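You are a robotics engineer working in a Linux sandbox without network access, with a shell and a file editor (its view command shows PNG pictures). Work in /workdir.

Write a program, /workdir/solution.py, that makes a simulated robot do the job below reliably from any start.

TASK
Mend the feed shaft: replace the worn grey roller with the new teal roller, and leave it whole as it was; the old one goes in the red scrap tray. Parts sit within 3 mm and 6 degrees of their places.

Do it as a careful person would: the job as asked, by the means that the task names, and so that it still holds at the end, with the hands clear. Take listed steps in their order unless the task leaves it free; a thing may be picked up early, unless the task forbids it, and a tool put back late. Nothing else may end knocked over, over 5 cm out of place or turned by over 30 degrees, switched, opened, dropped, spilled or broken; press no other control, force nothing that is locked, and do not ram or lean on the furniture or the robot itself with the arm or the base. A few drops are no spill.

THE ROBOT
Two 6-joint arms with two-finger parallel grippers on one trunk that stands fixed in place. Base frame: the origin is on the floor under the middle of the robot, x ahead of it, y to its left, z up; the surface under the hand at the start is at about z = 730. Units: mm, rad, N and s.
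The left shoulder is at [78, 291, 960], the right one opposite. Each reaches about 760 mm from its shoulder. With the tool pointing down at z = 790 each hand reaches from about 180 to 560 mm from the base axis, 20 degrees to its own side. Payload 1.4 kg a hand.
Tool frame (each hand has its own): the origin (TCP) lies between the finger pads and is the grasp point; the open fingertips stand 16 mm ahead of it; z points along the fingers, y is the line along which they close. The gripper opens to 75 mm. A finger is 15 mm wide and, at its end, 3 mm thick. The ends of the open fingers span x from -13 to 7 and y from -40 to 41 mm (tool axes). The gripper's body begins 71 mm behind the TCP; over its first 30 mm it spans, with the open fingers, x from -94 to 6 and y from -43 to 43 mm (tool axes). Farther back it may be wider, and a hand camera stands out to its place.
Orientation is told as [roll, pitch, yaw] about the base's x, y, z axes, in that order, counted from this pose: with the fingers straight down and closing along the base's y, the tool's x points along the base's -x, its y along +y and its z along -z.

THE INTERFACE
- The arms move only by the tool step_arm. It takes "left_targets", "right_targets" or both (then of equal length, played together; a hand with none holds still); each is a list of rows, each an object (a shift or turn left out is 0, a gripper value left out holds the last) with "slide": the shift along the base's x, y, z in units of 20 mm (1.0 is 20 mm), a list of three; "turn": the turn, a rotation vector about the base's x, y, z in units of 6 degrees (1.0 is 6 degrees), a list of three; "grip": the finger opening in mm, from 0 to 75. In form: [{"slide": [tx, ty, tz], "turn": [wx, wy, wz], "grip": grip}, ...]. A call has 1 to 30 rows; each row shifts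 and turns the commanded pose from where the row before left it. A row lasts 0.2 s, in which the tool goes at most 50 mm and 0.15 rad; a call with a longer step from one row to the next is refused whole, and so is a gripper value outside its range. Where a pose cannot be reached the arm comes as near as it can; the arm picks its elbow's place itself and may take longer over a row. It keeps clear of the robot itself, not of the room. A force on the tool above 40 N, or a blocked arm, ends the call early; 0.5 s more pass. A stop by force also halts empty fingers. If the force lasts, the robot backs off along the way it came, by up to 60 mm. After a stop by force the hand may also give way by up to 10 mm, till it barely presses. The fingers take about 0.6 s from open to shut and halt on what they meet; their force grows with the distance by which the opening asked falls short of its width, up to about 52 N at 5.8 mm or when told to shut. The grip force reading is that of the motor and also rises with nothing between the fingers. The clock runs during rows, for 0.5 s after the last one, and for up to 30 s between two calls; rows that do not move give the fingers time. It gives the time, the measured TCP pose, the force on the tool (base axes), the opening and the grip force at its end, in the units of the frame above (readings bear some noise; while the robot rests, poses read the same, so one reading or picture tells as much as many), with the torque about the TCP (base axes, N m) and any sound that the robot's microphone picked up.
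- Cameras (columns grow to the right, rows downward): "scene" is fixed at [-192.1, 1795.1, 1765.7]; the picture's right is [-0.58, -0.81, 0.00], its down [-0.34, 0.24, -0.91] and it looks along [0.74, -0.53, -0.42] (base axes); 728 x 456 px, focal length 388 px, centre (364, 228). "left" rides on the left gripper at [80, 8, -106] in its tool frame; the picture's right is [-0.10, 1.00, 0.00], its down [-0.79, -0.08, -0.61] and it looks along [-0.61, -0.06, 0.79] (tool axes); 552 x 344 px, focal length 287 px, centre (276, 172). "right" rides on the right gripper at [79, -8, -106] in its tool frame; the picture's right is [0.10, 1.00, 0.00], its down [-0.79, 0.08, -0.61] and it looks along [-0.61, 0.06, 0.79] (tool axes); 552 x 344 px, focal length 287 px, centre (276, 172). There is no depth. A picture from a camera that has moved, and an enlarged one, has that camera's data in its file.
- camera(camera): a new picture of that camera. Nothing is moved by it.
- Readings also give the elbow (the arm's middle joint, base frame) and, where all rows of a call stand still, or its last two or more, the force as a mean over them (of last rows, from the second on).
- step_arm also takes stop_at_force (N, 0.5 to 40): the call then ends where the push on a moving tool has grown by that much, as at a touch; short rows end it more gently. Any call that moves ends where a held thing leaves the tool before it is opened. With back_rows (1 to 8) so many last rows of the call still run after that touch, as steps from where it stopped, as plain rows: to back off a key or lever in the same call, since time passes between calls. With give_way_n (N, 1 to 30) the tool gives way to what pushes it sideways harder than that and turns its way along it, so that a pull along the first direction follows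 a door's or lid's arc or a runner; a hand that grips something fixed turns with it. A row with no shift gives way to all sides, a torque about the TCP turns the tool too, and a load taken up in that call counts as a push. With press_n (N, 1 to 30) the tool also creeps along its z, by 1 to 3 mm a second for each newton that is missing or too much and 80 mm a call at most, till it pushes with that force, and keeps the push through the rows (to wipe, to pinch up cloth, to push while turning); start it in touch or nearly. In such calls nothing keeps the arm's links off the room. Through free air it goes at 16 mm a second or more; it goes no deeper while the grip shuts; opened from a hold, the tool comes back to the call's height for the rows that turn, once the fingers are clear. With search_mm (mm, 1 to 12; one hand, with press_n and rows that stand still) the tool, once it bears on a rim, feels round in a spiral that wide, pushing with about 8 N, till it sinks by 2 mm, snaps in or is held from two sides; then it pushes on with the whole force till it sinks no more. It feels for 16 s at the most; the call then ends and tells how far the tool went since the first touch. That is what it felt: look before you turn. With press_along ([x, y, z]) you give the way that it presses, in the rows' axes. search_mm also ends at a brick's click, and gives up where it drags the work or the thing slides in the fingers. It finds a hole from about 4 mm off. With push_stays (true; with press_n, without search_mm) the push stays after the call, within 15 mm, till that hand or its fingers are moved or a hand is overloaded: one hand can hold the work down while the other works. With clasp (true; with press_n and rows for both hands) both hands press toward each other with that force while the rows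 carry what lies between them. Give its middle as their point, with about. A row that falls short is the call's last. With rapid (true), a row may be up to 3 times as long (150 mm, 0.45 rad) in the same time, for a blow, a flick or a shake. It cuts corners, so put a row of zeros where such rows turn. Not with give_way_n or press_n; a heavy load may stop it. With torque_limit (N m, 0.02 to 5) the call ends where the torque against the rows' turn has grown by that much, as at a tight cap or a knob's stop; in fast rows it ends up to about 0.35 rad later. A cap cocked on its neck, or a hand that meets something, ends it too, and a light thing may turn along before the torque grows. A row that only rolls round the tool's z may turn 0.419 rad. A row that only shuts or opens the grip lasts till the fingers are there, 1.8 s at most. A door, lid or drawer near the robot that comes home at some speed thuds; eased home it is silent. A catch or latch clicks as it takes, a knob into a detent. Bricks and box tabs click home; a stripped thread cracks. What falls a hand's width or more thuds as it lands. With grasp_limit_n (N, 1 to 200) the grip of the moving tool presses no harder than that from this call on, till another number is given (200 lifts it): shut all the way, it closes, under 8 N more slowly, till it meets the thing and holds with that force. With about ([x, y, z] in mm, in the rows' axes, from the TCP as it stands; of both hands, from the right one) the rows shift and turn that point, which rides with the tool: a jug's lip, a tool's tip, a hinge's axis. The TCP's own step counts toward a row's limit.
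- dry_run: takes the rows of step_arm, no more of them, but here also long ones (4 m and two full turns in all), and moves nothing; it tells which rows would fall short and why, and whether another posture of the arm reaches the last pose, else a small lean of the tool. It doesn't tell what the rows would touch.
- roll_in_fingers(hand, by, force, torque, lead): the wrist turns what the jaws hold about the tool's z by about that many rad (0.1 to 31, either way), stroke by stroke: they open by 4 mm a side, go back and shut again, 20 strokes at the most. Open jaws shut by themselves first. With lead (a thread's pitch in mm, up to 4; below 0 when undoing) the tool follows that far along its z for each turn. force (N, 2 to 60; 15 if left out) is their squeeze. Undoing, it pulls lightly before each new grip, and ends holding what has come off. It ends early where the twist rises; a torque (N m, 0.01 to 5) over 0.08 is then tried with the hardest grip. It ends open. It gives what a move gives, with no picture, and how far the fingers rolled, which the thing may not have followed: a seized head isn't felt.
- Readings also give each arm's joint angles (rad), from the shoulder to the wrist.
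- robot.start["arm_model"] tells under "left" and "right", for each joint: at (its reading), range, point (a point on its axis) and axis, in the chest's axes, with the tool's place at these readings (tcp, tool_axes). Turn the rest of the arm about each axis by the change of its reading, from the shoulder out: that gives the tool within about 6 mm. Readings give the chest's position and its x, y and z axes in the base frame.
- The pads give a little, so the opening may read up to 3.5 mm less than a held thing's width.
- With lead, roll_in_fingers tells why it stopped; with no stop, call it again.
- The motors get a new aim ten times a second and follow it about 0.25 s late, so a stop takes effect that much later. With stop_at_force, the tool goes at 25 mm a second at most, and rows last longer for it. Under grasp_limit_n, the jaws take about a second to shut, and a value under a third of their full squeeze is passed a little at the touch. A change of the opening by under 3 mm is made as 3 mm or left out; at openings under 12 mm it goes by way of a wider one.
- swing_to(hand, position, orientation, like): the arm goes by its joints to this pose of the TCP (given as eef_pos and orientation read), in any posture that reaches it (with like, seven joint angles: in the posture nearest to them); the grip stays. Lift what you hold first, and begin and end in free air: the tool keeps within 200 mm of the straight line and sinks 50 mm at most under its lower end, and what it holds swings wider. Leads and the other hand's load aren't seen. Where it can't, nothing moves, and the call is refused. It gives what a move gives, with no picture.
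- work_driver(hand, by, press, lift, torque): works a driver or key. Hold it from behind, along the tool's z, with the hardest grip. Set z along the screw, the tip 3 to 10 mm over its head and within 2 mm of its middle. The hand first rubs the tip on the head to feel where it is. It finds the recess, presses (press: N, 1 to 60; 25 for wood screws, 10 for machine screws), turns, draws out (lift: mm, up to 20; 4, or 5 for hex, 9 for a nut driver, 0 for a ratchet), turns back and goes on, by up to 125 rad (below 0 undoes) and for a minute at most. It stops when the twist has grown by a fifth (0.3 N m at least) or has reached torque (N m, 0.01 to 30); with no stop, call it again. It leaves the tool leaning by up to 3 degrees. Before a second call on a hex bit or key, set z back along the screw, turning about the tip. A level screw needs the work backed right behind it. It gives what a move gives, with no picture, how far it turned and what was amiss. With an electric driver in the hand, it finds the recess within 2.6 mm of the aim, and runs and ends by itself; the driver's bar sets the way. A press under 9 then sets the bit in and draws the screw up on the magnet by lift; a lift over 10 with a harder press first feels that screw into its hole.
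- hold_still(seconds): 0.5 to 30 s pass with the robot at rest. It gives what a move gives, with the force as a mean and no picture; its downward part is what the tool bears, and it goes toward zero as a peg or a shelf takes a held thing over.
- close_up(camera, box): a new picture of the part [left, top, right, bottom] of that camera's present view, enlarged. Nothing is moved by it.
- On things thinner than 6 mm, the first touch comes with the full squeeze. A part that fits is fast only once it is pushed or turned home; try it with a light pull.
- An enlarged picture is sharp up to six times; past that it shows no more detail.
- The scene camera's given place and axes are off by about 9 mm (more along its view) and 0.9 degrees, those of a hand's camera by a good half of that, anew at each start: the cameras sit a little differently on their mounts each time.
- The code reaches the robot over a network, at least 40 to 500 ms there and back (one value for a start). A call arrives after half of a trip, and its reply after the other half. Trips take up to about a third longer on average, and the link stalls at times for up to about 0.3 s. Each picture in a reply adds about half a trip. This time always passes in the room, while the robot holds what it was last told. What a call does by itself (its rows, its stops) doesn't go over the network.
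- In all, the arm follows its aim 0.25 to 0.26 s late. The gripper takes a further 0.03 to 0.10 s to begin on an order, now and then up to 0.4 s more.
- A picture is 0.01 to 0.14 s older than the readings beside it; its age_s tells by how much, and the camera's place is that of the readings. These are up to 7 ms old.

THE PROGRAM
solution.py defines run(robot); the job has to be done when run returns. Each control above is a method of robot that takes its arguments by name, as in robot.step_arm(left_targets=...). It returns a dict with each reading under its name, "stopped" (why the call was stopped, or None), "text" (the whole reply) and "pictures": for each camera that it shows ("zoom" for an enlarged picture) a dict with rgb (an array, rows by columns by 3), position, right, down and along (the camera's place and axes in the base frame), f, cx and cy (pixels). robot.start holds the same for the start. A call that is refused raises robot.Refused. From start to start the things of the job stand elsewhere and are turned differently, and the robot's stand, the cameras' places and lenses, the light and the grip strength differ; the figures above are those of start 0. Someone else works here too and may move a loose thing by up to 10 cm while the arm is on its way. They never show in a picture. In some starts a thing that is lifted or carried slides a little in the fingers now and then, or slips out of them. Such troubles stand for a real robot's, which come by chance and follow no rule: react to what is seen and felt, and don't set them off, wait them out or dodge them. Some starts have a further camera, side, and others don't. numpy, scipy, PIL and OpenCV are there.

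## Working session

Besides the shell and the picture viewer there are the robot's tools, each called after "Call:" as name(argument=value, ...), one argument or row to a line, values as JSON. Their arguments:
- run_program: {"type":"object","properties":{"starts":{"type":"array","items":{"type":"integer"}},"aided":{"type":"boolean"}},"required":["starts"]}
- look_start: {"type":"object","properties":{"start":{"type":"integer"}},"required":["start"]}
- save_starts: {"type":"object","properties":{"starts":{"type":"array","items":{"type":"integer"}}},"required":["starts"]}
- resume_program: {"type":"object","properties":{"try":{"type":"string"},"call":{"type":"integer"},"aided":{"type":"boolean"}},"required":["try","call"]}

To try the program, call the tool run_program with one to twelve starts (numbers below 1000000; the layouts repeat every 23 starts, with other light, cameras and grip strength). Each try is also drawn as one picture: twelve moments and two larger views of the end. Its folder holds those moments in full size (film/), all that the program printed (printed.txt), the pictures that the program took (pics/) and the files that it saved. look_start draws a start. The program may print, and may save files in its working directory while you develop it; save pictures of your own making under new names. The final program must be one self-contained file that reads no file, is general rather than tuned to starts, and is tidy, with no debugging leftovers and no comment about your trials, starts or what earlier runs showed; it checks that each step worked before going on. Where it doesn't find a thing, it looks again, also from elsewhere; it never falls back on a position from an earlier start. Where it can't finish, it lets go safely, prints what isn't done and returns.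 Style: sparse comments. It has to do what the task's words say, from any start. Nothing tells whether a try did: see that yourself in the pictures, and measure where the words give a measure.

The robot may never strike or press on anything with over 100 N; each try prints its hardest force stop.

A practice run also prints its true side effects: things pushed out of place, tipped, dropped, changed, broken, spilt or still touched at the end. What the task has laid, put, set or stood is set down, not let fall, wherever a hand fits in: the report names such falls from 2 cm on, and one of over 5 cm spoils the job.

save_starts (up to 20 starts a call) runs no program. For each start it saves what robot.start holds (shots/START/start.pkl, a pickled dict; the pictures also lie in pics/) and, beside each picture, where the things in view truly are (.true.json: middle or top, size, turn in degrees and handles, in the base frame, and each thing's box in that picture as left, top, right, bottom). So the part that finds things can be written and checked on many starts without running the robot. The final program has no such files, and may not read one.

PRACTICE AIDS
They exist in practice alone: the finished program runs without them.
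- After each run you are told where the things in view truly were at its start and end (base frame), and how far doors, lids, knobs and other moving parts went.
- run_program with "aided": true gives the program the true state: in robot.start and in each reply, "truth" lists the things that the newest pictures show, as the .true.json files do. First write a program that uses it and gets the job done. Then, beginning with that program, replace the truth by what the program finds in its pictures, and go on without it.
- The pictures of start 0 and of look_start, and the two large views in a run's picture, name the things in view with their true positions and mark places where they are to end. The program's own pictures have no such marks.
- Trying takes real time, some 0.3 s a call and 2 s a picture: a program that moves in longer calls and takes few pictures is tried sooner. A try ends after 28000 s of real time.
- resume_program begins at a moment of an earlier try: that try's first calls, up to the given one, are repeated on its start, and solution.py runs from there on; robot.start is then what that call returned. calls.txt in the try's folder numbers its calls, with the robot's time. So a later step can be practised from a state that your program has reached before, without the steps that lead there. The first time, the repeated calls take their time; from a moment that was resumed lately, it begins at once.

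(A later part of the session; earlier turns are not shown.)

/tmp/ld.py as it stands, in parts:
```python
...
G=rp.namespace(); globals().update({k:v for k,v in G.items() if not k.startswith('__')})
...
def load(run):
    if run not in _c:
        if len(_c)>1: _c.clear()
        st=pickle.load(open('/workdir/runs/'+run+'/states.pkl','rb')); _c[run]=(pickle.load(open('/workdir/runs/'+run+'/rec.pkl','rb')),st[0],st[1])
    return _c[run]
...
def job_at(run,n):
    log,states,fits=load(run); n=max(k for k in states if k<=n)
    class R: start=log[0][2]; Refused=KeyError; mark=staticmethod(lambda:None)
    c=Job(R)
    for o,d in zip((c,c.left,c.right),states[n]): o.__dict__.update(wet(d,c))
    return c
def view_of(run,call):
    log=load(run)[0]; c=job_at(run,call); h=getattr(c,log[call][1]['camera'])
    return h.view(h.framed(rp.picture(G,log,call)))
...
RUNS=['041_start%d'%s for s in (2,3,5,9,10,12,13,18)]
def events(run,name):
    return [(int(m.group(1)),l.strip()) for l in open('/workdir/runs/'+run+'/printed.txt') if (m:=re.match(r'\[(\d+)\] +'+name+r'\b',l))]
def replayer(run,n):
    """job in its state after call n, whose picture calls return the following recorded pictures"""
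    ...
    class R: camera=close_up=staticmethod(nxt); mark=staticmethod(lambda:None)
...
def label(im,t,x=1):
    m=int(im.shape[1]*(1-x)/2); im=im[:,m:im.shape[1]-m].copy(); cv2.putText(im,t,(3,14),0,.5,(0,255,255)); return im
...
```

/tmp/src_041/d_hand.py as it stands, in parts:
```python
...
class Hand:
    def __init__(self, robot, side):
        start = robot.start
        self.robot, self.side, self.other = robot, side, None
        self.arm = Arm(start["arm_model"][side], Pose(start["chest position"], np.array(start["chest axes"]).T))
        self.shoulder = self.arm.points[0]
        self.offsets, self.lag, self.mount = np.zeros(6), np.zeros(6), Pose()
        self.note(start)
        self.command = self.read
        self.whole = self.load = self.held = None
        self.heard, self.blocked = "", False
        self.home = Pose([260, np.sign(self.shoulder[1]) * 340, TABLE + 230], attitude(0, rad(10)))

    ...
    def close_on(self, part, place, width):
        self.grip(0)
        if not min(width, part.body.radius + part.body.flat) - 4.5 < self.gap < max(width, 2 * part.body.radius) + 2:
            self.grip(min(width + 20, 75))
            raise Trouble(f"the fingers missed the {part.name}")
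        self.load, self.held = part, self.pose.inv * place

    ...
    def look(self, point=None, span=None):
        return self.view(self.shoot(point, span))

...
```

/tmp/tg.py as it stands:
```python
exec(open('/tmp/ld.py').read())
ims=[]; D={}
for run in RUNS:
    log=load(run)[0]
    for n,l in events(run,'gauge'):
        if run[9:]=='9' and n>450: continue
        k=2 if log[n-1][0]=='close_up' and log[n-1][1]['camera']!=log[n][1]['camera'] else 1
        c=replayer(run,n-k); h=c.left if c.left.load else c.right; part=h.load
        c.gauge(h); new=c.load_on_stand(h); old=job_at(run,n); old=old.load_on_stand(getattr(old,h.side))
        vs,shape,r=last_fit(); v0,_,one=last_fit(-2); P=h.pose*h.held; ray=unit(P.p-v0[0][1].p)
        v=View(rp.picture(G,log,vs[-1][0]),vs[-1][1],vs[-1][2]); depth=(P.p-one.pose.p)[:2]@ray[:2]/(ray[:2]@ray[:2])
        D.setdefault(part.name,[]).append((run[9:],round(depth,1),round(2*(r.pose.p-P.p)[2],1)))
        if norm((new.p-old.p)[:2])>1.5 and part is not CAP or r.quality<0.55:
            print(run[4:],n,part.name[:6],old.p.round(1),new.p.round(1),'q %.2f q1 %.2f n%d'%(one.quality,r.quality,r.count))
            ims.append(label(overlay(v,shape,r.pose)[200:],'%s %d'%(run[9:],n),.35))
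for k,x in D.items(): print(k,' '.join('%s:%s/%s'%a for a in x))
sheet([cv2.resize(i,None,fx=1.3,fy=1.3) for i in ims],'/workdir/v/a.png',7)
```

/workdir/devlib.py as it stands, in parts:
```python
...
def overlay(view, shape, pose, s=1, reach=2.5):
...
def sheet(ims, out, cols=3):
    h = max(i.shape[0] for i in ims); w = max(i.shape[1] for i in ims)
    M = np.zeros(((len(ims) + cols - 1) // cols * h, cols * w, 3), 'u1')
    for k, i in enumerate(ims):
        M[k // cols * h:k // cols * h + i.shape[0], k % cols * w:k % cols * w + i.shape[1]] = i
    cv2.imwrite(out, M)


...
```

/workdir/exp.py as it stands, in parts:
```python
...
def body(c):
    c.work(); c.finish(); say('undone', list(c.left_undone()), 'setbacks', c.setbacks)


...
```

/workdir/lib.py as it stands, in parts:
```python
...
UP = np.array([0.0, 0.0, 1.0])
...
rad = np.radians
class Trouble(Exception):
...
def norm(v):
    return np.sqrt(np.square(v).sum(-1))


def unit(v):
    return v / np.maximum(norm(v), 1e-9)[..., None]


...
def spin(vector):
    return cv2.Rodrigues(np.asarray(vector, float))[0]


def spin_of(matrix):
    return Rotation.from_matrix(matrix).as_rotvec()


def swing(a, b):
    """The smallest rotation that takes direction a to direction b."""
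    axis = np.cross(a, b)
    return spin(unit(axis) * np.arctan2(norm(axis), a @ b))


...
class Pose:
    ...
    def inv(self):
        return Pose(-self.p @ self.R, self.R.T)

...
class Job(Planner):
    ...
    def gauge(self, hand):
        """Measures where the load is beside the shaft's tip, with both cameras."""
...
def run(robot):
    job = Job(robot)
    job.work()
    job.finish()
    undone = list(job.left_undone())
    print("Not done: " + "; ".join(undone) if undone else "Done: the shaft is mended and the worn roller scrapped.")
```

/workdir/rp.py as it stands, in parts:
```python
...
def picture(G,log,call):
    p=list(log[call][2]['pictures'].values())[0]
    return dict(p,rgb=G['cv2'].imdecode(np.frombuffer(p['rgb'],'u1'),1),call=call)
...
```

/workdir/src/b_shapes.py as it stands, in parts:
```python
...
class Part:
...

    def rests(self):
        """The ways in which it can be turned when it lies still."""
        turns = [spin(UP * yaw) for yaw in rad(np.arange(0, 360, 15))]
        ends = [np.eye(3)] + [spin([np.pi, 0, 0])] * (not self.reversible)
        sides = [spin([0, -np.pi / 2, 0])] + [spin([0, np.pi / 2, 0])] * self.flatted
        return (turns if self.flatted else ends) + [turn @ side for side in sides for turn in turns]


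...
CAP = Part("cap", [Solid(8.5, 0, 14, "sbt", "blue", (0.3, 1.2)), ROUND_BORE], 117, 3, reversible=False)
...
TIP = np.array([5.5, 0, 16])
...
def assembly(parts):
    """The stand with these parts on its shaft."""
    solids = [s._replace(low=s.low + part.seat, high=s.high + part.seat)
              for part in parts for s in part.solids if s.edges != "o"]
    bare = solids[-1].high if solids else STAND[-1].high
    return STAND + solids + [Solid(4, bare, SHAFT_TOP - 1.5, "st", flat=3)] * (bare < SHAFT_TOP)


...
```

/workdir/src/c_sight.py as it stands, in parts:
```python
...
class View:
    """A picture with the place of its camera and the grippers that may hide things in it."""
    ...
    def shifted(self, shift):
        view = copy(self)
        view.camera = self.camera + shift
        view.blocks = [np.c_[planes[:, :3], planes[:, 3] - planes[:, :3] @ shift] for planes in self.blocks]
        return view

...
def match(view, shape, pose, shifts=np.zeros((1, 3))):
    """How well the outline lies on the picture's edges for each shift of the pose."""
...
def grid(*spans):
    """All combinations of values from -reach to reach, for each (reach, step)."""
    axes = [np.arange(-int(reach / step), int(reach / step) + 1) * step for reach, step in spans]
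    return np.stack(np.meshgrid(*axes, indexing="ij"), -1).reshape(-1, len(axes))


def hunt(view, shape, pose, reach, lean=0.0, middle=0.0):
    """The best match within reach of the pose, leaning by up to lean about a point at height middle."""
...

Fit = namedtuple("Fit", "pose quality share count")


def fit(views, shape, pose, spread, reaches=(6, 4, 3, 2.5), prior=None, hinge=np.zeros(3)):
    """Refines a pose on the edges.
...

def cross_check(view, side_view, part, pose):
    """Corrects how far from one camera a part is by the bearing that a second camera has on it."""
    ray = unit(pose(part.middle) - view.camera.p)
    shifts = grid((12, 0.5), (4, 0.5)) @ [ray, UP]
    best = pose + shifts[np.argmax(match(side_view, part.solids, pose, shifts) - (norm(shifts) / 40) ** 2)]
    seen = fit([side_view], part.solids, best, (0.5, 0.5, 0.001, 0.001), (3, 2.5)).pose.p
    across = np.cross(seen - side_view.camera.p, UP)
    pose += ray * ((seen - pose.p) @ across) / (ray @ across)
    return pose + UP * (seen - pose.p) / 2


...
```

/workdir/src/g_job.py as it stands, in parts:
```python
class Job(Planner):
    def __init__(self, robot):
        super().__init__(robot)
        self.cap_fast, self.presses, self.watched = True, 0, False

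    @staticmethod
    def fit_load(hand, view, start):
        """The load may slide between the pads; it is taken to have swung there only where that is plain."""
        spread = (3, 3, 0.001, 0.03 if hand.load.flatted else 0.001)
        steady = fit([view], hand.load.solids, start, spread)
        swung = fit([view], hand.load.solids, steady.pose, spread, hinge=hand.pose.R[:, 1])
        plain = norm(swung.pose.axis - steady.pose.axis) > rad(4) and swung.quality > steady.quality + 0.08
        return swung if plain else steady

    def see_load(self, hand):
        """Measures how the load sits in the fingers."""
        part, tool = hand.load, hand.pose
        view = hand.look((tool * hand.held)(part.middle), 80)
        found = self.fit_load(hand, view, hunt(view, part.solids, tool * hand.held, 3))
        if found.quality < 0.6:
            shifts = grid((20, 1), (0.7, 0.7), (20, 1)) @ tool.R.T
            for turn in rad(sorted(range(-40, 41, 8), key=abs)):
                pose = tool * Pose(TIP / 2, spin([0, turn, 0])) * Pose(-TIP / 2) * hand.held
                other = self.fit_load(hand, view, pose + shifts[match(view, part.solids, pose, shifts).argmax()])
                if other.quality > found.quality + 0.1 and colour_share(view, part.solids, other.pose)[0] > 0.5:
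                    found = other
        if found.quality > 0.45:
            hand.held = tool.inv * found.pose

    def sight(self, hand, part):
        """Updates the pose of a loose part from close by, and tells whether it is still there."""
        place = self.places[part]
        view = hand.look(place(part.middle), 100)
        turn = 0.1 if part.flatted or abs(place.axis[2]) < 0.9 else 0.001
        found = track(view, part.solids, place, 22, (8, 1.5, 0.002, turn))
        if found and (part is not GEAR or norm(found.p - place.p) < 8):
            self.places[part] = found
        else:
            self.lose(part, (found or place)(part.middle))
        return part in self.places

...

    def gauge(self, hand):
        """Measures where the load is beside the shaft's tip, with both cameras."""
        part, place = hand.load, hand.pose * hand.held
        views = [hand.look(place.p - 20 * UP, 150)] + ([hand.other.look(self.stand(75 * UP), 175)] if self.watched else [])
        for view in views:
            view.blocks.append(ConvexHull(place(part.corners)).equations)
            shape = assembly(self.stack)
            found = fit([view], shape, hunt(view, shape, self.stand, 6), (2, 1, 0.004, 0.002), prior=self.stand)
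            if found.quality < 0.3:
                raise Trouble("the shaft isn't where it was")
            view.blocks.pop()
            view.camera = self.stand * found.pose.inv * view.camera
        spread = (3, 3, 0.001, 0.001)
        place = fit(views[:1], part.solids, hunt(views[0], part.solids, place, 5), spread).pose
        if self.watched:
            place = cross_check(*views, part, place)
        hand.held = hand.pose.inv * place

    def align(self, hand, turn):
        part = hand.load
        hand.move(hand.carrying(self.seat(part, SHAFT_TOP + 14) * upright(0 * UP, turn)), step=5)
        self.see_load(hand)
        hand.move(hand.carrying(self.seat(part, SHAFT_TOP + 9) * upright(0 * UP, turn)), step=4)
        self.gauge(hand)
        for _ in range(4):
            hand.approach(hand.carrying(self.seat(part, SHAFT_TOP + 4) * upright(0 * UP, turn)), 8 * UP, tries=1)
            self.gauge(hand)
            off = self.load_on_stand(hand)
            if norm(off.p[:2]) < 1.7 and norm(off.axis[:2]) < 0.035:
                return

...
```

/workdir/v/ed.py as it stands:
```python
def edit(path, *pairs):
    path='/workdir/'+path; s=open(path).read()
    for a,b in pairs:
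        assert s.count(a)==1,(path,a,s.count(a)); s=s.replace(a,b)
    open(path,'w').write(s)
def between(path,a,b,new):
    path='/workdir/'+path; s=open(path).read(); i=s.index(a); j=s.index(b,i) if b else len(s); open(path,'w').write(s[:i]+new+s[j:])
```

View /workdir/v/a.png

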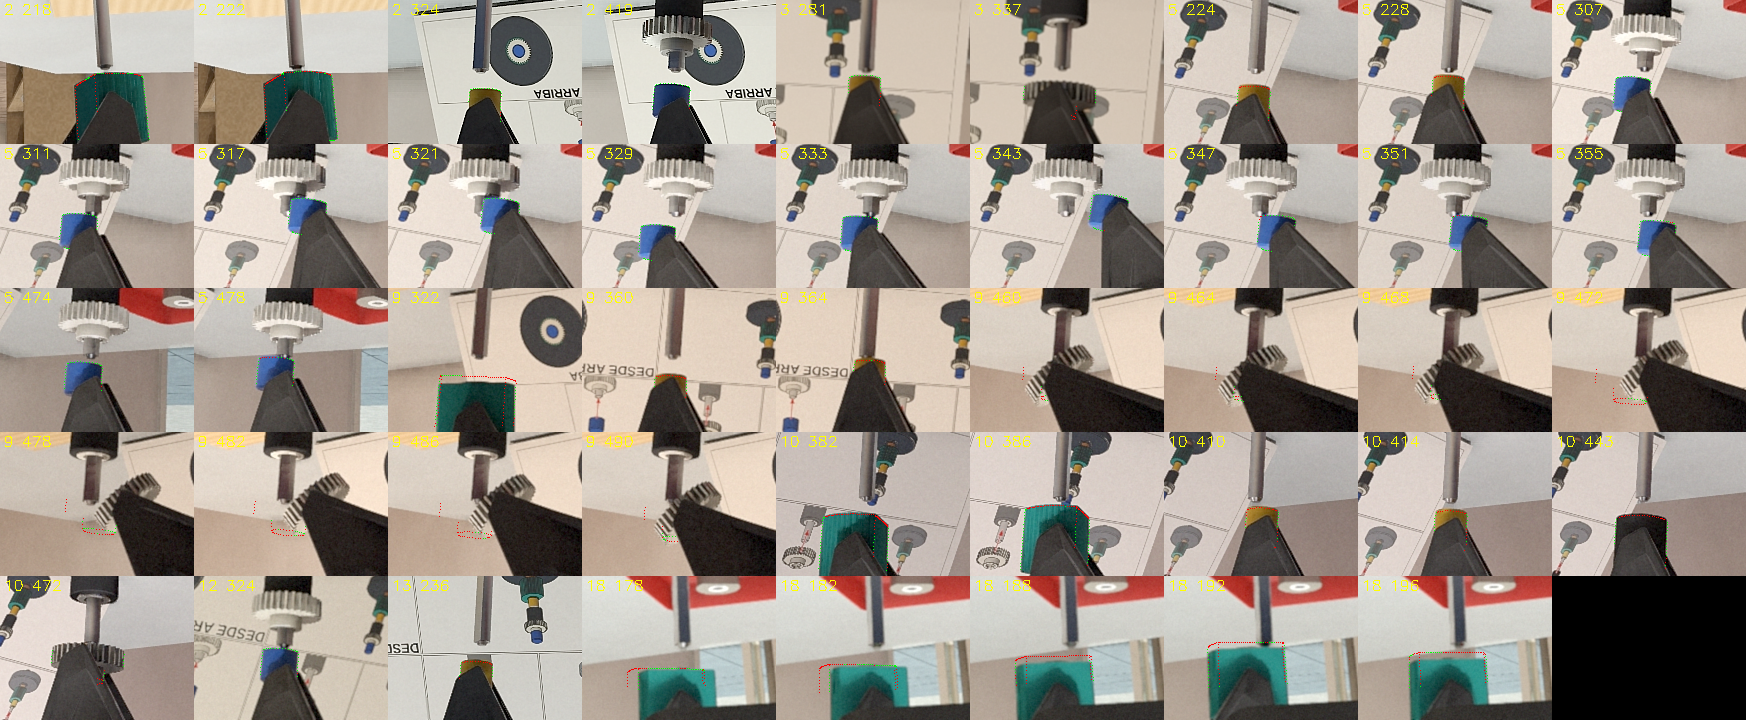

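```bash
cd /workdir && python3 - <<'E'
s=open('/tmp/tg.py').read()
s=s.replace("        c.gauge(h); new=","        try: c.gauge(h)\n        except Trouble: print('trouble',run,n); continue\n        new=")
s=s.replace("or r.quality<0.55:","or r.quality<0.5 or one.quality<0.5:")
s=s.replace("            ims.append(label(overlay(v,shape,r.pose)[200:],'%s %d'%(run[9:],n),.35))","            ims.append(np.vstack([label(overlay(v,shape,r.pose)[200:],'%s %d'%(run[9:],n),.35),label(overlay(View(rp.picture(G,log,v0[0][0]),v0[0][1],v0[0][2]),shape,one.pose)[150:],'',.35)]))")
open('/tmp/tg.py','w').write(s)
E
python3 /tmp/tg.py
```

```text
start2 218 new te [ -0.8  -1.7 128.7] [  1.3  -1.4 129.1] q 0.64 q1 0.76 n117
start2 324 spacer [ -2.8  -0.  132.1] [ -3.1  -1.5 133. ] q 0.60 q1 0.93 n30
start3 273 spacer [ -0.3  -2.  127. ] [ -0.2  -2.2 127.6] q 0.33 q1 0.78 n27
start3 281 spacer [ -0.1   1.1 128.7] [ -0.9  -0.6 128.7] q 0.28 q1 0.82 n28
start3 337 gear [ -2.4  -0.8 131.7] [ -0.4  -1.4 132.7] q 0.59 q1 0.42 n26
trouble 041_start5 325
start9 364 spacer [ -0.2  -0.2 125.8] [  0.8  -1.5 126.1] q 0.64 q1 0.93 n28
start10 472 gear [ -4.9  -1.2 125.6] [ -1.2  -0.  127.1] q 0.67 q1 0.65 n31
start18 178 new te [ -2.8  -0.4 131.9] [ -3.1   2.8 134.3] q 0.76 q1 0.85 n73
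start18 182 new te [ -0.5   0.4 130.1] [ -0.7   4.  132.7] q 0.66 q1 0.69 n81
start18 188 new te [ -2.8   4.1 128.7] [ -3.1   7.8 131.4] q 0.66 q1 0.58 n79
start18 192 new te [  0.7   5.9 123.3] [  0.4   9.1 125.7] q 0.67 q1 0.63 n98
start18 196 new te [ -0.5   1.5 127.5] [ -0.9   5.3 130.2] q 0.67 q1 0.62 n85
new teal roller 2:-2.6/-0.1 2:-2.7/-0.8 2:-2.0/-0.8 3:-0.9/0.0 3:-1.5/0.1 5:-1.5/0.9 5:-1.4/0.9 5:-1.5/0.9 9:-0.2/2.1 9:-3.1/0.1 10:-1.4/-0.8 10:-1.3/-0.8 12:-1.5/0.3 12:-1.6/-0.1 13:1.2/-0.2 13:-1.7/-0.5 18:-2.4/2.2 18:-4.1/2.7 18:-4.2/2.6 18:-4.0/2.4 18:-4.2/2.6
spacer 2:-1.8/0.1 2:-1.9/0.1 3:-1.3/0.4 3:-1.9/0.6 3:0.3/-0.9 3:-1.1/0.7 3:1.1/-0.4 5:-0.8/-1.0 5:-0.8/-0.9 9:-0.8/-1.1 9:-0.9/-1.0 10:-0.3/-1.0 10:0.0/-1.1 12:-0.3/-0.5 12:-0.1/-0.5 13:-1.0/-0.8 13:-1.0/-0.7
feed roller 2:-0.2/0.6 2:-0.1/0.4 2:-0.1/0.3 3:0.0/0.5 3:0.3/0.5 5:1.0/-0.7 5:0.7/-0.9 9:0.7/-0.7 9:0.7/-0.6 10:2.7/-0.6 10:1.0/-0.9 12:0.3/-0.4 12:0.5/-0.3 13:0.1/0.2 13:-0.2/-0.5
gear 2:-1.3/-1.1 2:-1.4/-0.1 2:-0.4/0.2 3:-2.8/0.3 3:-1.6/0.2 3:-2.5/2.3 3:-2.2/-1.8 5:-0.8/0.1 5:-0.6/0.2 10:-1.2/-0.3 10:-1.7/-0.4 10:-0.8/-0.1 10:-1.1/-0.5 12:-0.0/0.4 12:-0.8/0.2 13:-0.6/0.5 13:-1.5/-0.0
cap 2:1.1/0.1 2:1.0/0.1 2:0.3/0.1 3:0.6/0.2 3:0.3/0.3 5:1.5/-0.1 5:1.8/-0.2 5:1.7/-0.1 5:1.5/-0.1 5:2.4/-0.4 5:1.5/-0.1 5:-1.4/-2.8 5:-7.2/-0.2 5:-6.1/-0.0 5:-5.9/-0.0 5:-6.8/-0.1 5:1.3/-0.2 5:1.9/-0.3 5:1.6/-0.1 5:0.7/-0.0 10:3.4/-0.5 10:1.9/-0.5 12:1.6/0.0 12:1.6/-0.0 13:0.8/-0.4 13:0.3/-0.3 13:1.0/-0.2 13:0.2/-0.1 13:0.3/-0.2 13:1.2/-0.6 13:0.1/-0.5
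```

View /workdir/v/a.png

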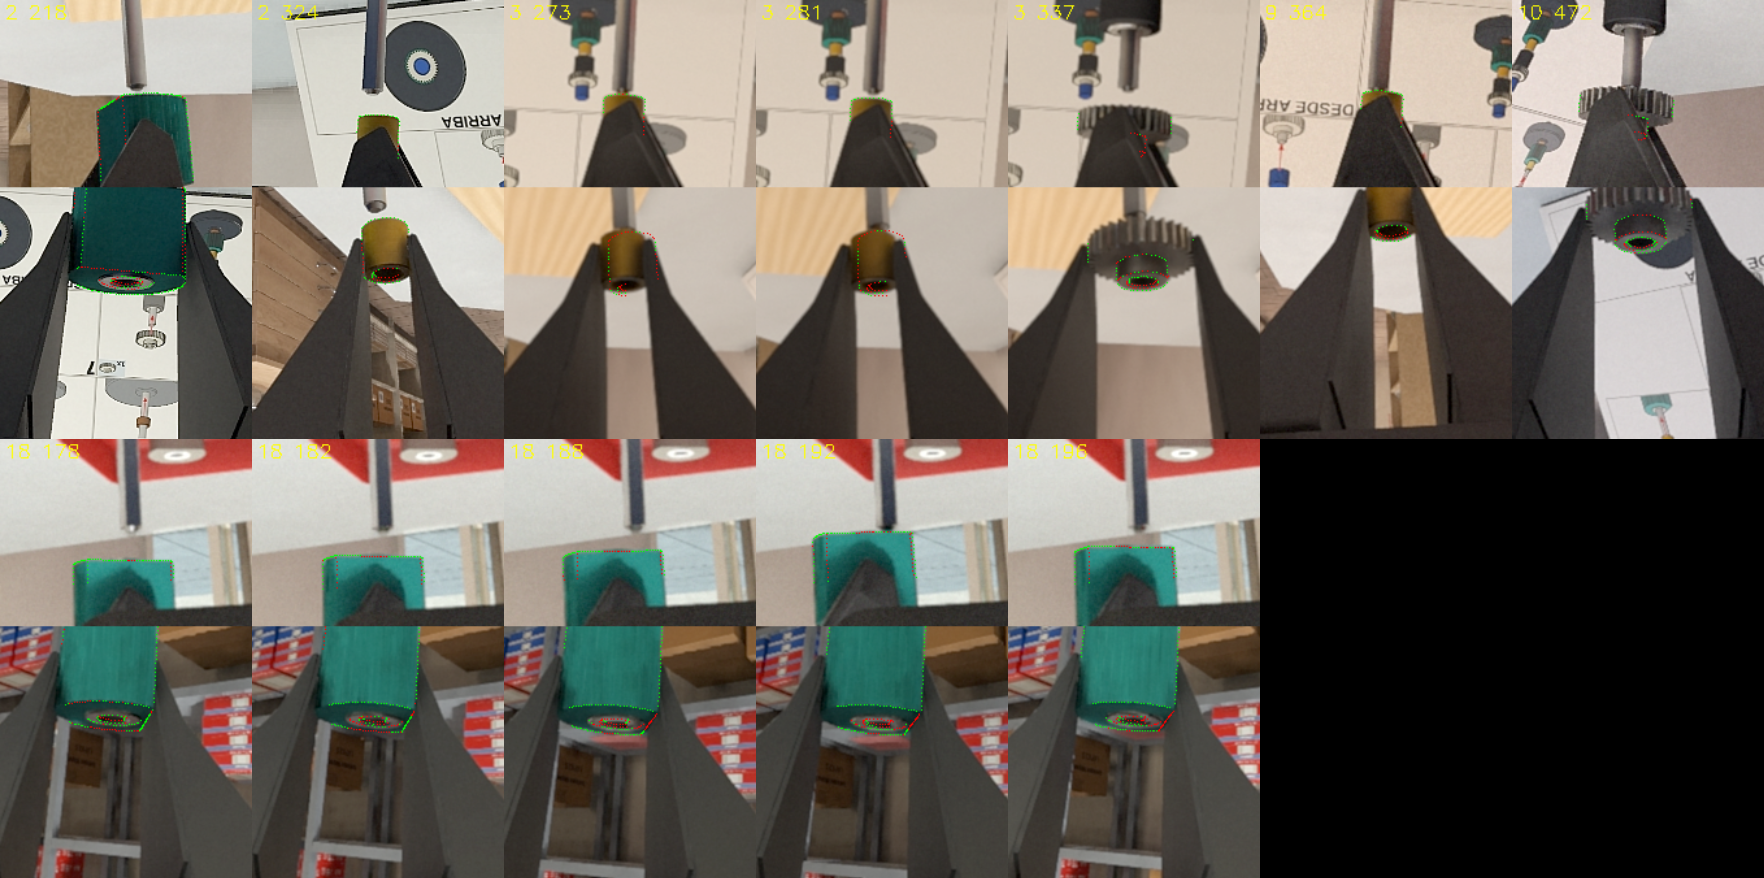

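```bash
cd /workdir && python3 - <<'E'
import sys; sys.path.insert(0,'/tmp')
from ed import *
edit('src/c_sight.py',('''Fit = namedtuple("Fit", "pose quality share count")
''','''class Fit(namedtuple("Fit", "pose quality share count")):
    """A pose, the share of its outline that lies on edges, the share in view, and the outline's length in points."""

    @property
    def evidence(self):
        return self.count * (self.quality - 0.25)
'''),
('''def cross_check(view, side_view, part, pose):
    """Corrects how far from one camera a part is by the bearing that a second camera has on it."""
    ray = unit(pose(part.middle) - view.camera.p)
''','''def cross_check(eye, side_view, part, pose):
    """Corrects how far a part is from the eye that saw it by the bearing that a second camera has on it."""
    ray = unit(pose(part.middle) - eye)
'''))
between('src/g_job.py','    @staticmethod\n    def fit_load','    def sight(','''    @staticmethod
    def fit_load(hand, view, start):
        """The load may slide between the pads; it is taken to have swung there only where that is plain."""
        spread = (3, 3, 0.001, 0.03 if hand.load.flatted else 0.001)
        steady = fit([view], hand.load.solids, start, spread)
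        swung = fit([view], hand.load.solids, steady.pose, spread, hinge=hand.pose.R[:, 1])
        plain = norm(swung.pose.axis - steady.pose.axis) > rad(4) and swung.evidence > steady.evidence + 0.08 * steady.count
        return swung if plain else steady

    def see_load(self, hand):
        """Measures how the load sits in the fingers."""
        part, tool = hand.load, hand.pose
        view = hand.look((tool * hand.seen)(part.middle), 80)
        tries = []
        for turn, reach in [(0, 5)] + [(turn, 20) for turn in range(-40, 41, 8)]:
            pose = tool * Pose(TIP / 2, spin([0, rad(turn), 0])) * Pose(-TIP / 2) * hand.seen
            shifts = grid((reach, 0.7), (0.5, 0.5), (reach, 0.7)) @ tool.R.T
            found = self.fit_load(hand, view, pose + shifts[match(view, part.solids, pose, shifts).argmax()])
            change = norm((found.pose(part.middle) - tool(hand.seen(part.middle)))) / 100 + abs(turn) / 300
            tries.append((found.evidence - change * found.count, found))
            if tries[0][1].quality > 0.55:
                break
        found = max(tries, key=lambda item: item[0])[1]
        if found.quality > 0.45:
            hand.seen = tool.inv * found.pose
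        hand.held = hand.seen

''')
between('src/g_job.py','    def gauge(','    def align(','''    def correction(self, view, part, place):
        """What puts a camera right against the stand; the part at its place hides some of that."""
        view, shape = view.shifted(0 * UP), assembly(self.stack)
        view.blocks.append(ConvexHull(place(part.corners)).equations)
        found = fit([view], shape, hunt(view, shape, self.stand, 6), (2, 1, 0.004, 0.002), prior=self.stand)
        if found.quality < 0.3:
            raise Trouble("the shaft isn't where it was")
        return self.stand * found.pose.inv

    def gauge(self, hand):
        """Measures where the load is beside the shaft's tip, with both cameras."""
        part, place = hand.load, hand.pose * hand.seen
        view = hand.look(place.p - 20 * UP, 150)
        correction = self.correction(view, part, place)
        place = correction * place
        if self.watched:
            side_view = hand.other.look(self.stand(75 * UP), 175)
            side_view.camera = self.correction(side_view, part, place) * side_view.camera
            place = cross_check(correction(view.camera.p), side_view, part, place)
        hand.held = Pose(hand.pose.inv(place.p), hand.seen.R)

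''')
edit('src/d_hand.py',("self.whole = self.load = self.held = None","self.whole = self.load = self.seen = self.held = None"),
("self.load, self.held = part, self.pose.inv * place","self.load = part\n        self.seen = self.held = self.pose.inv * place"))
E
./build.sh >/dev/null; cat > /tmp/tl.py <<'E'
exec(open('/tmp/ld.py').read())
import time
ims=[]; Y={}; t0=time.time()
for run in RUNS:
    log=load(run)[0]
    for n,l in events(run,'see_load'):
        if run[9:]=='9' and n>450: continue
        c=replayer(run,n-1); h=getattr(c,log[n][1]['camera']); part=h.load; h.seen=before=h.held
        c.see_load(h); old=getattr(job_at(run,n),h.side).held; new=h.held; v=view_of(run,n)
        q=fit([v],part.solids,h.pose*new,(.01,.01,.0001,.0001),(2.5,)).quality
        d=new(part.middle)-old(part.middle); a=np.degrees(spin_of(new.R@old.R.T))
        Y.setdefault(part.name,[]).append('%s:%.1f/%.0f'%(run[9:],new(part.middle)[1],100*q))
        if norm(d)>(3.5 if part is CAP else 1.5) or norm(a)>3 or q<0.5:
            print(run[9:],n,part.name,'vs old',d.round(1),a.round(0),'vs before',(new(part.middle)-before(part.middle)).round(1),'q %.2f'%q,len(G['FITS']))
            ims.append(label(overlay(v,part.solids,h.pose*new),'%s %d'%(run[9:],n),.6))
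for k,x in Y.items(): print(k,' '.join(x))
sheet(ims,'/workdir/v/a.png',6); print(time.time()-t0)
E
python3 /tmp/tl.py
```

```text
2 169 worn grey roller vs old [ 0.9 -0.3 -1.8] [1. 0. 2.] vs before [ 1.  -0.1 -1.6] q 0.57 2
2 211 new teal roller vs old [0. 0. 0.] [-0. -0.  0.] vs before [ 0.1 -0.2  0.2] q 0.49 24
5 110 feed roller vs old [ 3.1  0.8 -5. ] [-0.  8.  0.] vs before [ 1.7 -0.8 -5.9] q 0.46 24
5 183 new teal roller vs old [-0.7  0.3  1.5] [-0. -0. -0.] vs before [-1.8 -0.5  1.4] q 0.64 2
5 336 cap vs old [ 3.9  0.4 -5.9] [-0.  4.  0.] vs before [-2.5 -0.9  1.4] q 1.00 2
9 83 gear vs old [ 3.2 -0.1 -3.7] [ -0. -40.   0.] vs before [-2.1 -0.3  1.4] q 0.66 2
9 97 gear vs old [ 1.5 -0.2 -1.1] [-0. 10.  0.] vs before [ 1.  -0.  -0.8] q 0.62 2
9 297 new teal roller vs old [0. 0. 0.] [0. 0. 0.] vs before [0. 0. 0.] q 0.19 24
9 299 new teal roller vs old [0. 0. 0.] [0. 0. 0.] vs before [0. 0. 0.] q 0.04 24
9 426 gear vs old [-0.2  0.  -0.2] [ 0. -8. -0.] vs before [-1.1 -0.3 -3.3] q 0.80 2
9 447 gear vs old [ 1.6 -0.1 -1.2] [  0. -48.  -0.] vs before [-2.  -0.1  1.2] q 0.47 24
10 373 new teal roller vs old [0. 0. 0.] [0. 0. 0.] vs before [0. 0. 0.] q 0.27 24
10 379 new teal roller vs old [-2.8 -0.5  2.1] [ 0. -0.  0.] vs before [-2.8 -0.5  2.1] q 0.46 24
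12 164 new teal roller vs old [-6.2 -0.3  2.4] [ -0. -16.  -1.] vs before [ 3.1  0.  -7.6] q 0.49 24
12 208 new teal roller vs old [-0.9  0.1  1.9] [-0. -0. -0.] vs before [-1.2  0.4  2.3] q 0.61 2
18 185 new teal roller vs old [ 0.1 -3.7 -0.9] [-1.  0. -2.] vs before [0. 0. 0.] q 0.23 24
cap 2:0.3/100 2:0.5/100 2:-0.3/100 3:0.1/82 3:-0.0/87 3:-0.5/100 5:0.4/88 5:0.2/100 5:0.4/100 5:0.4/100 5:-0.0/100 5:0.5/72 5:0.2/97 5:0.4/87 5:0.3/89 9:0.7/99 10:0.2/95 10:0.1/99 10:0.1/92 12:0.3/95 12:0.1/97 12:0.3/100 13:-0.0/100 13:0.2/100 13:-0.0/100 13:-0.2/96 13:-0.3/99 13:-0.1/100 13:0.0/100 13:0.2/100 13:0.3/100 18:0.7/100
gear 2:-0.1/60 2:-0.3/84 2:-0.2/77 3:-0.4/65 3:-0.4/65 3:-0.6/53 5:-0.1/74 5:0.3/74 5:0.1/75 9:-0.2/66 9:-0.1/62 9:0.3/80 9:-0.7/96 9:0.2/47 10:-0.2/77 10:-0.1/73 10:-0.1/71 12:-0.0/77 12:0.0/78 12:0.2/81 13:-0.0/86 13:0.1/82 13:-0.3/71 18:0.1/74
feed roller 2:-0.2/72 2:-0.2/79 2:-0.2/82 3:-0.2/69 3:0.1/65 3:-0.5/64 5:0.4/46 5:0.1/67 5:0.2/73 9:0.0/72 9:-0.1/71 9:-0.1/70 10:-0.1/68 10:-0.1/74 10:0.1/69 12:0.1/72 12:0.3/73 12:-0.1/70 13:-0.0/75 13:-0.2/70 13:-0.3/68 18:-0.1/74
worn grey roller 2:-3.6/61 2:-3.7/57 3:-0.0/65 3:-0.2/58 5:-0.2/71 5:-0.3/66 9:-0.3/65 9:-0.4/65 10:0.2/66 10:-0.0/70 12:-0.5/68 12:-0.7/66 13:-4.2/64 13:-3.7/64 18:-0.6/63 18:-0.4/55
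new teal roller 2:1.4/71 2:1.4/76 2:-0.2/59 2:-0.2/49 3:0.3/62 3:-0.5/57 3:0.1/59 3:-0.8/55 5:1.2/89 5:1.1/88 5:4.4/64 5:4.4/69 9:4.3/59 9:3.3/66 9:4.0/59 9:4.1/57 9:-2.3/19 9:-2.3/4 9:-4.1/53 9:-4.7/57 10:0.4/65 10:-0.1/56 10:0.2/27 10:-0.3/46 12:-1.7/49 12:-0.4/56 12:0.2/62 12:-0.2/56 12:-0.6/52 12:-0.1/61 13:3.9/60 13:4.4/59 13:-4.1/58 13:-4.1/56 18:3.5/66 18:4.0/57 18:0.4/23
spacer 2:1.3/84 2:0.5/86 2:0.5/87 2:1.1/88 2:0.8/98 2:0.2/100 2:-0.1/70 2:-0.2/73 2:0.5/73 2:-0.2/74 3:-0.5/70 3:-0.1/78 3:0.1/77 3:-0.0/70 3:-0.1/72 5:-0.1/72 5:0.2/76 5:-0.1/81 9:-0.2/75 9:-0.2/73 10:-0.2/76 10:-0.3/76 10:-0.0/87 12:-0.2/79 12:-0.1/79 12:0.0/79 13:0.1/73 13:-0.3/83 13:-0.1/70 18:0.2/74 18:0.1/54 18:-0.1/69 18:-0.1/79
36.66747832298279
```

View /workdir/v/a.png

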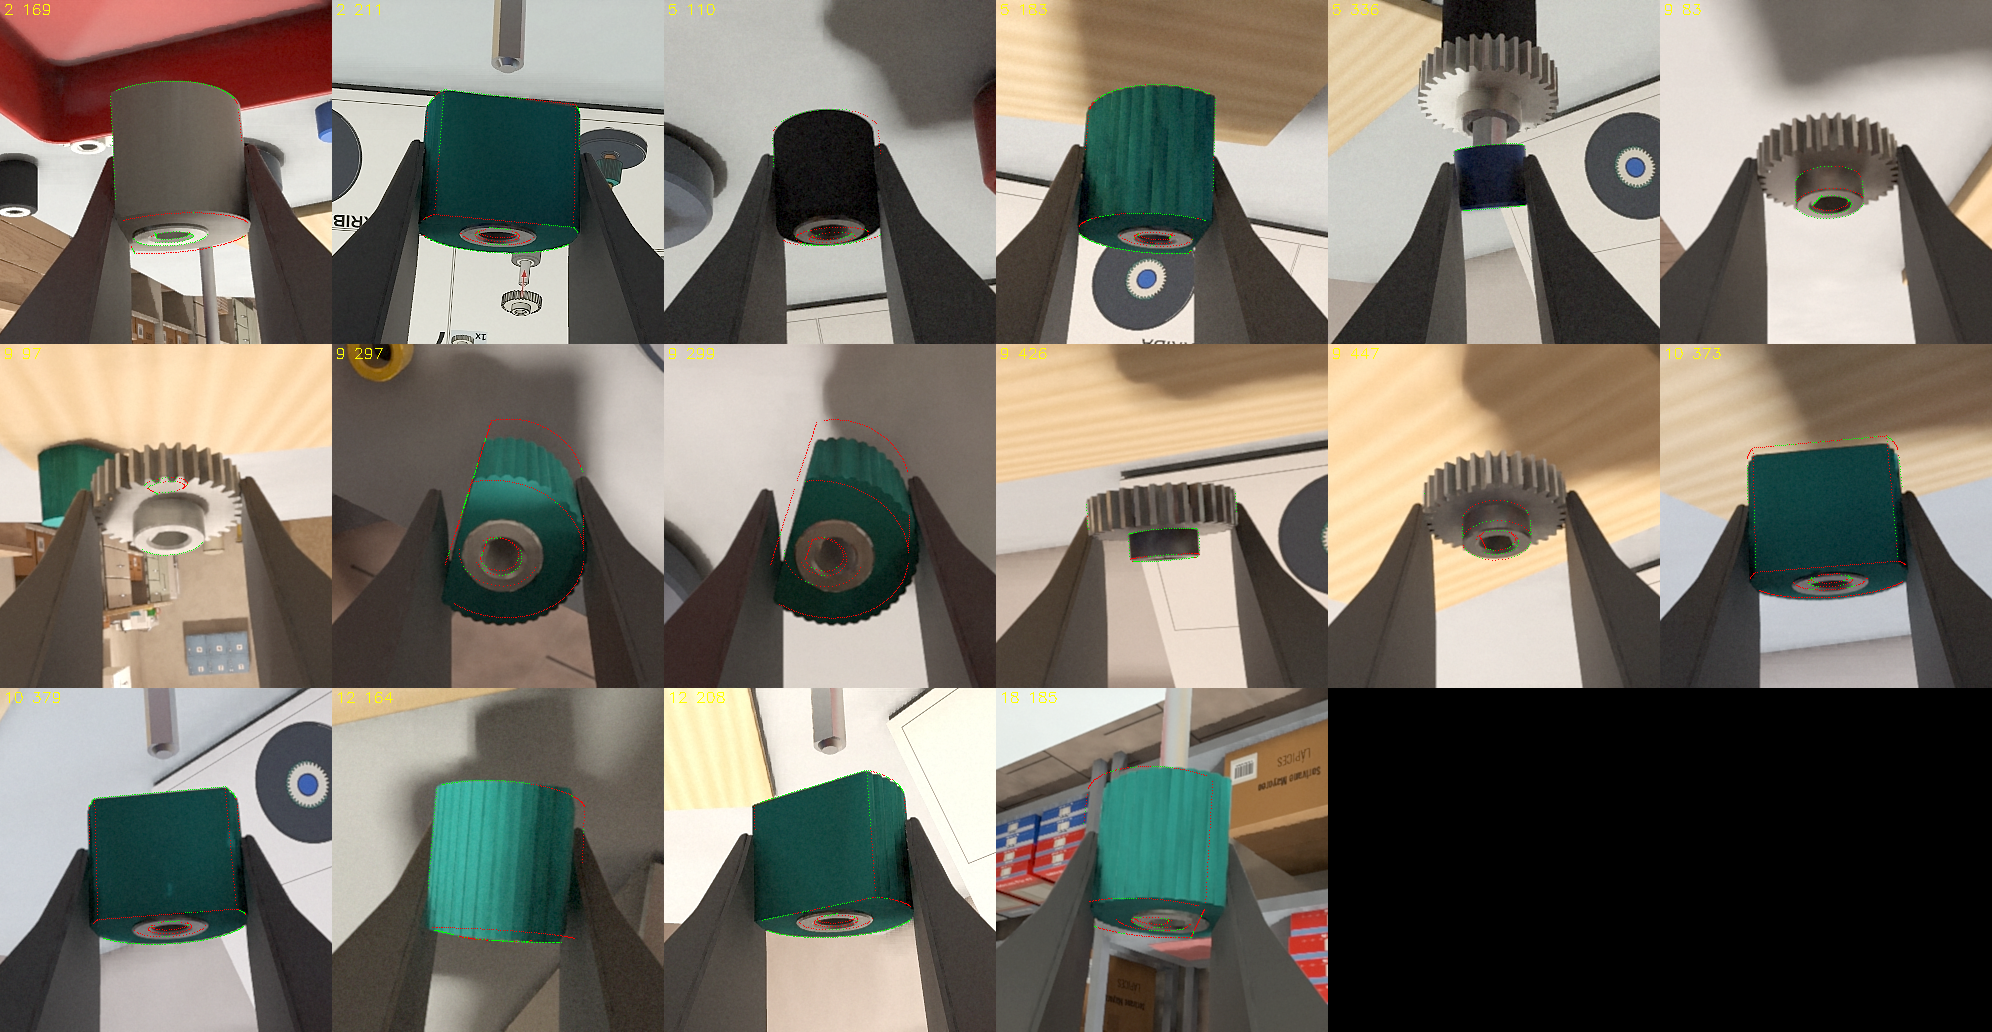

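```bash
cd /workdir && python3 - <<'E'
import sys; sys.path.insert(0,'/tmp')
from ed import *
edit('src/b_shapes.py',('''    def rests(self):''','''    def pinched(self, held, gap):
        """Its pose in the tool's frame once the pads have squared and centred it."""
        across = held.R[1]
        by_flat = self.flatted and gap < self.body.radius + self.body.flat + 1
        square = across * ([0, 0, 1] if abs(across[2]) > 0.7 else [1, 0, 0] if by_flat else [1, 1, 0])
        held = Pose(held(self.middle), held.R @ swing(unit(square), across)) * Pose(-self.middle)
        extent = held(self.corners)[:, 1]
        return held - np.array([0, extent.max() + extent.min(), 0]) / 2

    def rests(self):'''))
edit('src/d_hand.py',("self.seen = self.held = self.pose.inv * place","self.seen = self.held = part.pinched(self.pose.inv * place, self.gap)"))
edit('src/g_job.py',("grid((reach, 0.7), (0.5, 0.5), (reach, 0.7))","grid((reach, 0.7), (0.7, 0.7), (reach, 0.7))"))
E
./build.sh >/dev/null; sed -i 's/h.seen=before=h.held/h.seen=before=part.pinched(h.held,h.gap)/' /tmp/tl.py; python3 /tmp/tl.py
```

```text
2 211 new teal roller vs old [ 0. -0. -0.] [ 0. -0.  0.] vs before [ 0.1 -0.2  0.2] q 0.50 24
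3 72 cap vs old [-15.7  -0.4  -5. ] [ 0.  0. -0.] vs before [-15.7  -1.2  -5. ] q 0.77 24
3 168 new teal roller vs old [ 0.6 -0.2 -1.3] [-0.  2. -1.] vs before [-0.3  0.2 -0.9] q 0.62 24
5 183 new teal roller vs old [-0.7  0.2  1.6] [ 0. -0.  0.] vs before [-1.9  0.4  1.6] q 0.64 2
5 336 cap vs old [ 3.7  0.3 -5.5] [ 0.  4. -0.] vs before [-2.7 -0.1  1.7] q 1.00 2
9 83 gear vs old [ 3.3 -0.1 -3.7] [ -0. -40.   0.] vs before [-2.1 -0.1  1.4] q 0.67 2
9 97 gear vs old [ 1.6 -0.2 -1.1] [-0. 10.  0.] vs before [ 1.1 -0.1 -0.8] q 0.61 2
9 297 new teal roller vs old [-2.8 -0.7  0.3] [ 6. -8. -2.] vs before [-2.8 -1.6  0.3] q 0.62 24
9 299 new teal roller vs old [-3.4  0.7  1. ] [ 5. -8. -1.] vs before [-3.4 -0.2  1. ] q 0.54 24
9 426 gear vs old [-0.2  0.  -0.2] [ 0. -8. -0.] vs before [-1.1  0.3 -3.3] q 0.78 2
9 428 gear vs old [ 1.1 -0.  -1.7] [ 0.  0. -0.] vs before [ 1.  -0.8 -1.8] q 0.96 2
9 447 gear vs old [ 2.1 -0.1 -2.1] [ -0. -40.   0.] vs before [-1.6  0.2  0.4] q 0.64 2
10 373 new teal roller vs old [ 0.  -0.2  0. ] [-0. -0.  0.] vs before [0. 0. 0.] q 0.24 24
10 379 new teal roller vs old [-2.8 -0.6  2.1] [-0. -0.  0.] vs before [-2.8 -0.3  2.1] q 0.47 24
12 164 new teal roller vs old [-11.8  -2.    9.6] [ 0. -7.  3.] vs before [-2.6 -1.3 -0.4] q 0.48 24
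12 202 new teal roller vs old [-0.9 -0.1  1.9] [-0.  0. -0.] vs before [-3.2 -0.7  0.8] q 0.58 2
12 208 new teal roller vs old [-0.9  0.   1.9] [-0. -0. -0.] vs before [-1.2 -0.2  2.3] q 0.64 2
cap 2:0.3/100 2:0.5/100 2:-0.3/100 3:-1.2/77 3:-0.0/86 3:-0.5/100 5:0.4/88 5:0.2/99 5:0.4/99 5:0.4/100 5:-0.1/100 5:0.5/71 5:0.2/97 5:0.4/84 5:0.3/89 9:0.7/100 10:0.2/94 10:0.1/99 10:0.1/92 12:0.3/95 12:0.1/97 12:0.3/100 13:-0.0/100 13:0.2/100 13:-0.0/100 13:-0.2/96 13:-0.3/100 13:-0.1/100 13:0.0/100 13:0.2/100 13:0.3/100 18:0.7/100
gear 2:-0.1/62 2:-0.3/82 2:-0.2/75 3:-0.4/65 3:-0.3/66 3:-0.6/52 5:-0.1/75 5:0.3/73 5:0.1/76 9:-0.1/67 9:-0.1/61 9:0.3/78 9:-0.8/96 9:0.2/64 10:-0.2/76 10:-0.1/73 10:-0.1/71 12:-0.1/77 12:0.0/77 12:0.2/81 13:-0.0/87 13:0.1/82 13:-0.3/71 18:0.1/75
feed roller 2:-0.2/72 2:-0.2/79 2:-0.2/81 3:-0.2/70 3:0.1/63 3:-0.5/60 5:-0.4/71 5:0.1/67 5:0.2/71 9:0.0/72 9:-0.1/70 9:-0.1/70 10:-0.1/67 10:-0.1/75 10:0.1/69 12:0.1/71 12:0.3/73 12:-0.1/70 13:-0.0/76 13:-0.2/71 13:-0.2/70 18:-0.1/74
worn grey roller 2:-3.6/61 2:-3.3/64 3:-0.1/63 3:-0.2/59 5:-0.5/72 5:-0.4/68 9:-0.7/67 9:-0.3/66 10:0.2/67 10:-0.2/73 12:-0.5/72 12:-0.6/66 13:-4.1/62 13:-3.7/57 18:-0.6/60 18:-0.3/56
new teal roller 2:1.4/72 2:1.4/76 2:-0.0/59 2:-0.2/50 3:0.2/62 3:-0.5/59 3:0.1/57 3:-0.8/55 5:1.2/89 5:1.1/88 5:4.4/64 5:4.4/70 9:4.3/60 9:3.4/73 9:4.0/59 9:4.1/58 9:-2.9/62 9:-1.6/54 9:-4.1/57 9:-4.7/60 10:0.5/64 10:-0.1/55 10:-0.0/24 10:-0.3/47 12:-3.3/48 12:-0.3/57 12:0.2/62 12:-0.2/56 12:-0.7/58 12:-0.2/64 13:3.8/64 13:4.4/61 13:-4.1/62 13:-4.1/55 18:3.7/68 18:4.0/58 18:4.1/67
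spacer 2:1.3/84 2:0.5/87 2:0.5/86 2:1.1/88 2:0.9/100 2:0.2/100 2:-0.1/70 2:-0.2/75 2:0.5/73 2:-0.2/72 3:-0.5/70 3:-0.1/78 3:0.1/72 3:-0.0/70 3:-0.1/70 5:-0.1/73 5:0.2/75 5:-0.1/82 9:-0.2/73 9:-0.2/75 10:-0.2/79 10:-0.3/75 10:-0.0/86 12:-0.2/77 12:-0.1/79 12:-0.0/79 13:0.1/73 13:-0.3/85 13:-0.1/69 18:0.1/75 18:0.1/54 18:-0.1/69 18:-0.0/78
31.95540952682495
```

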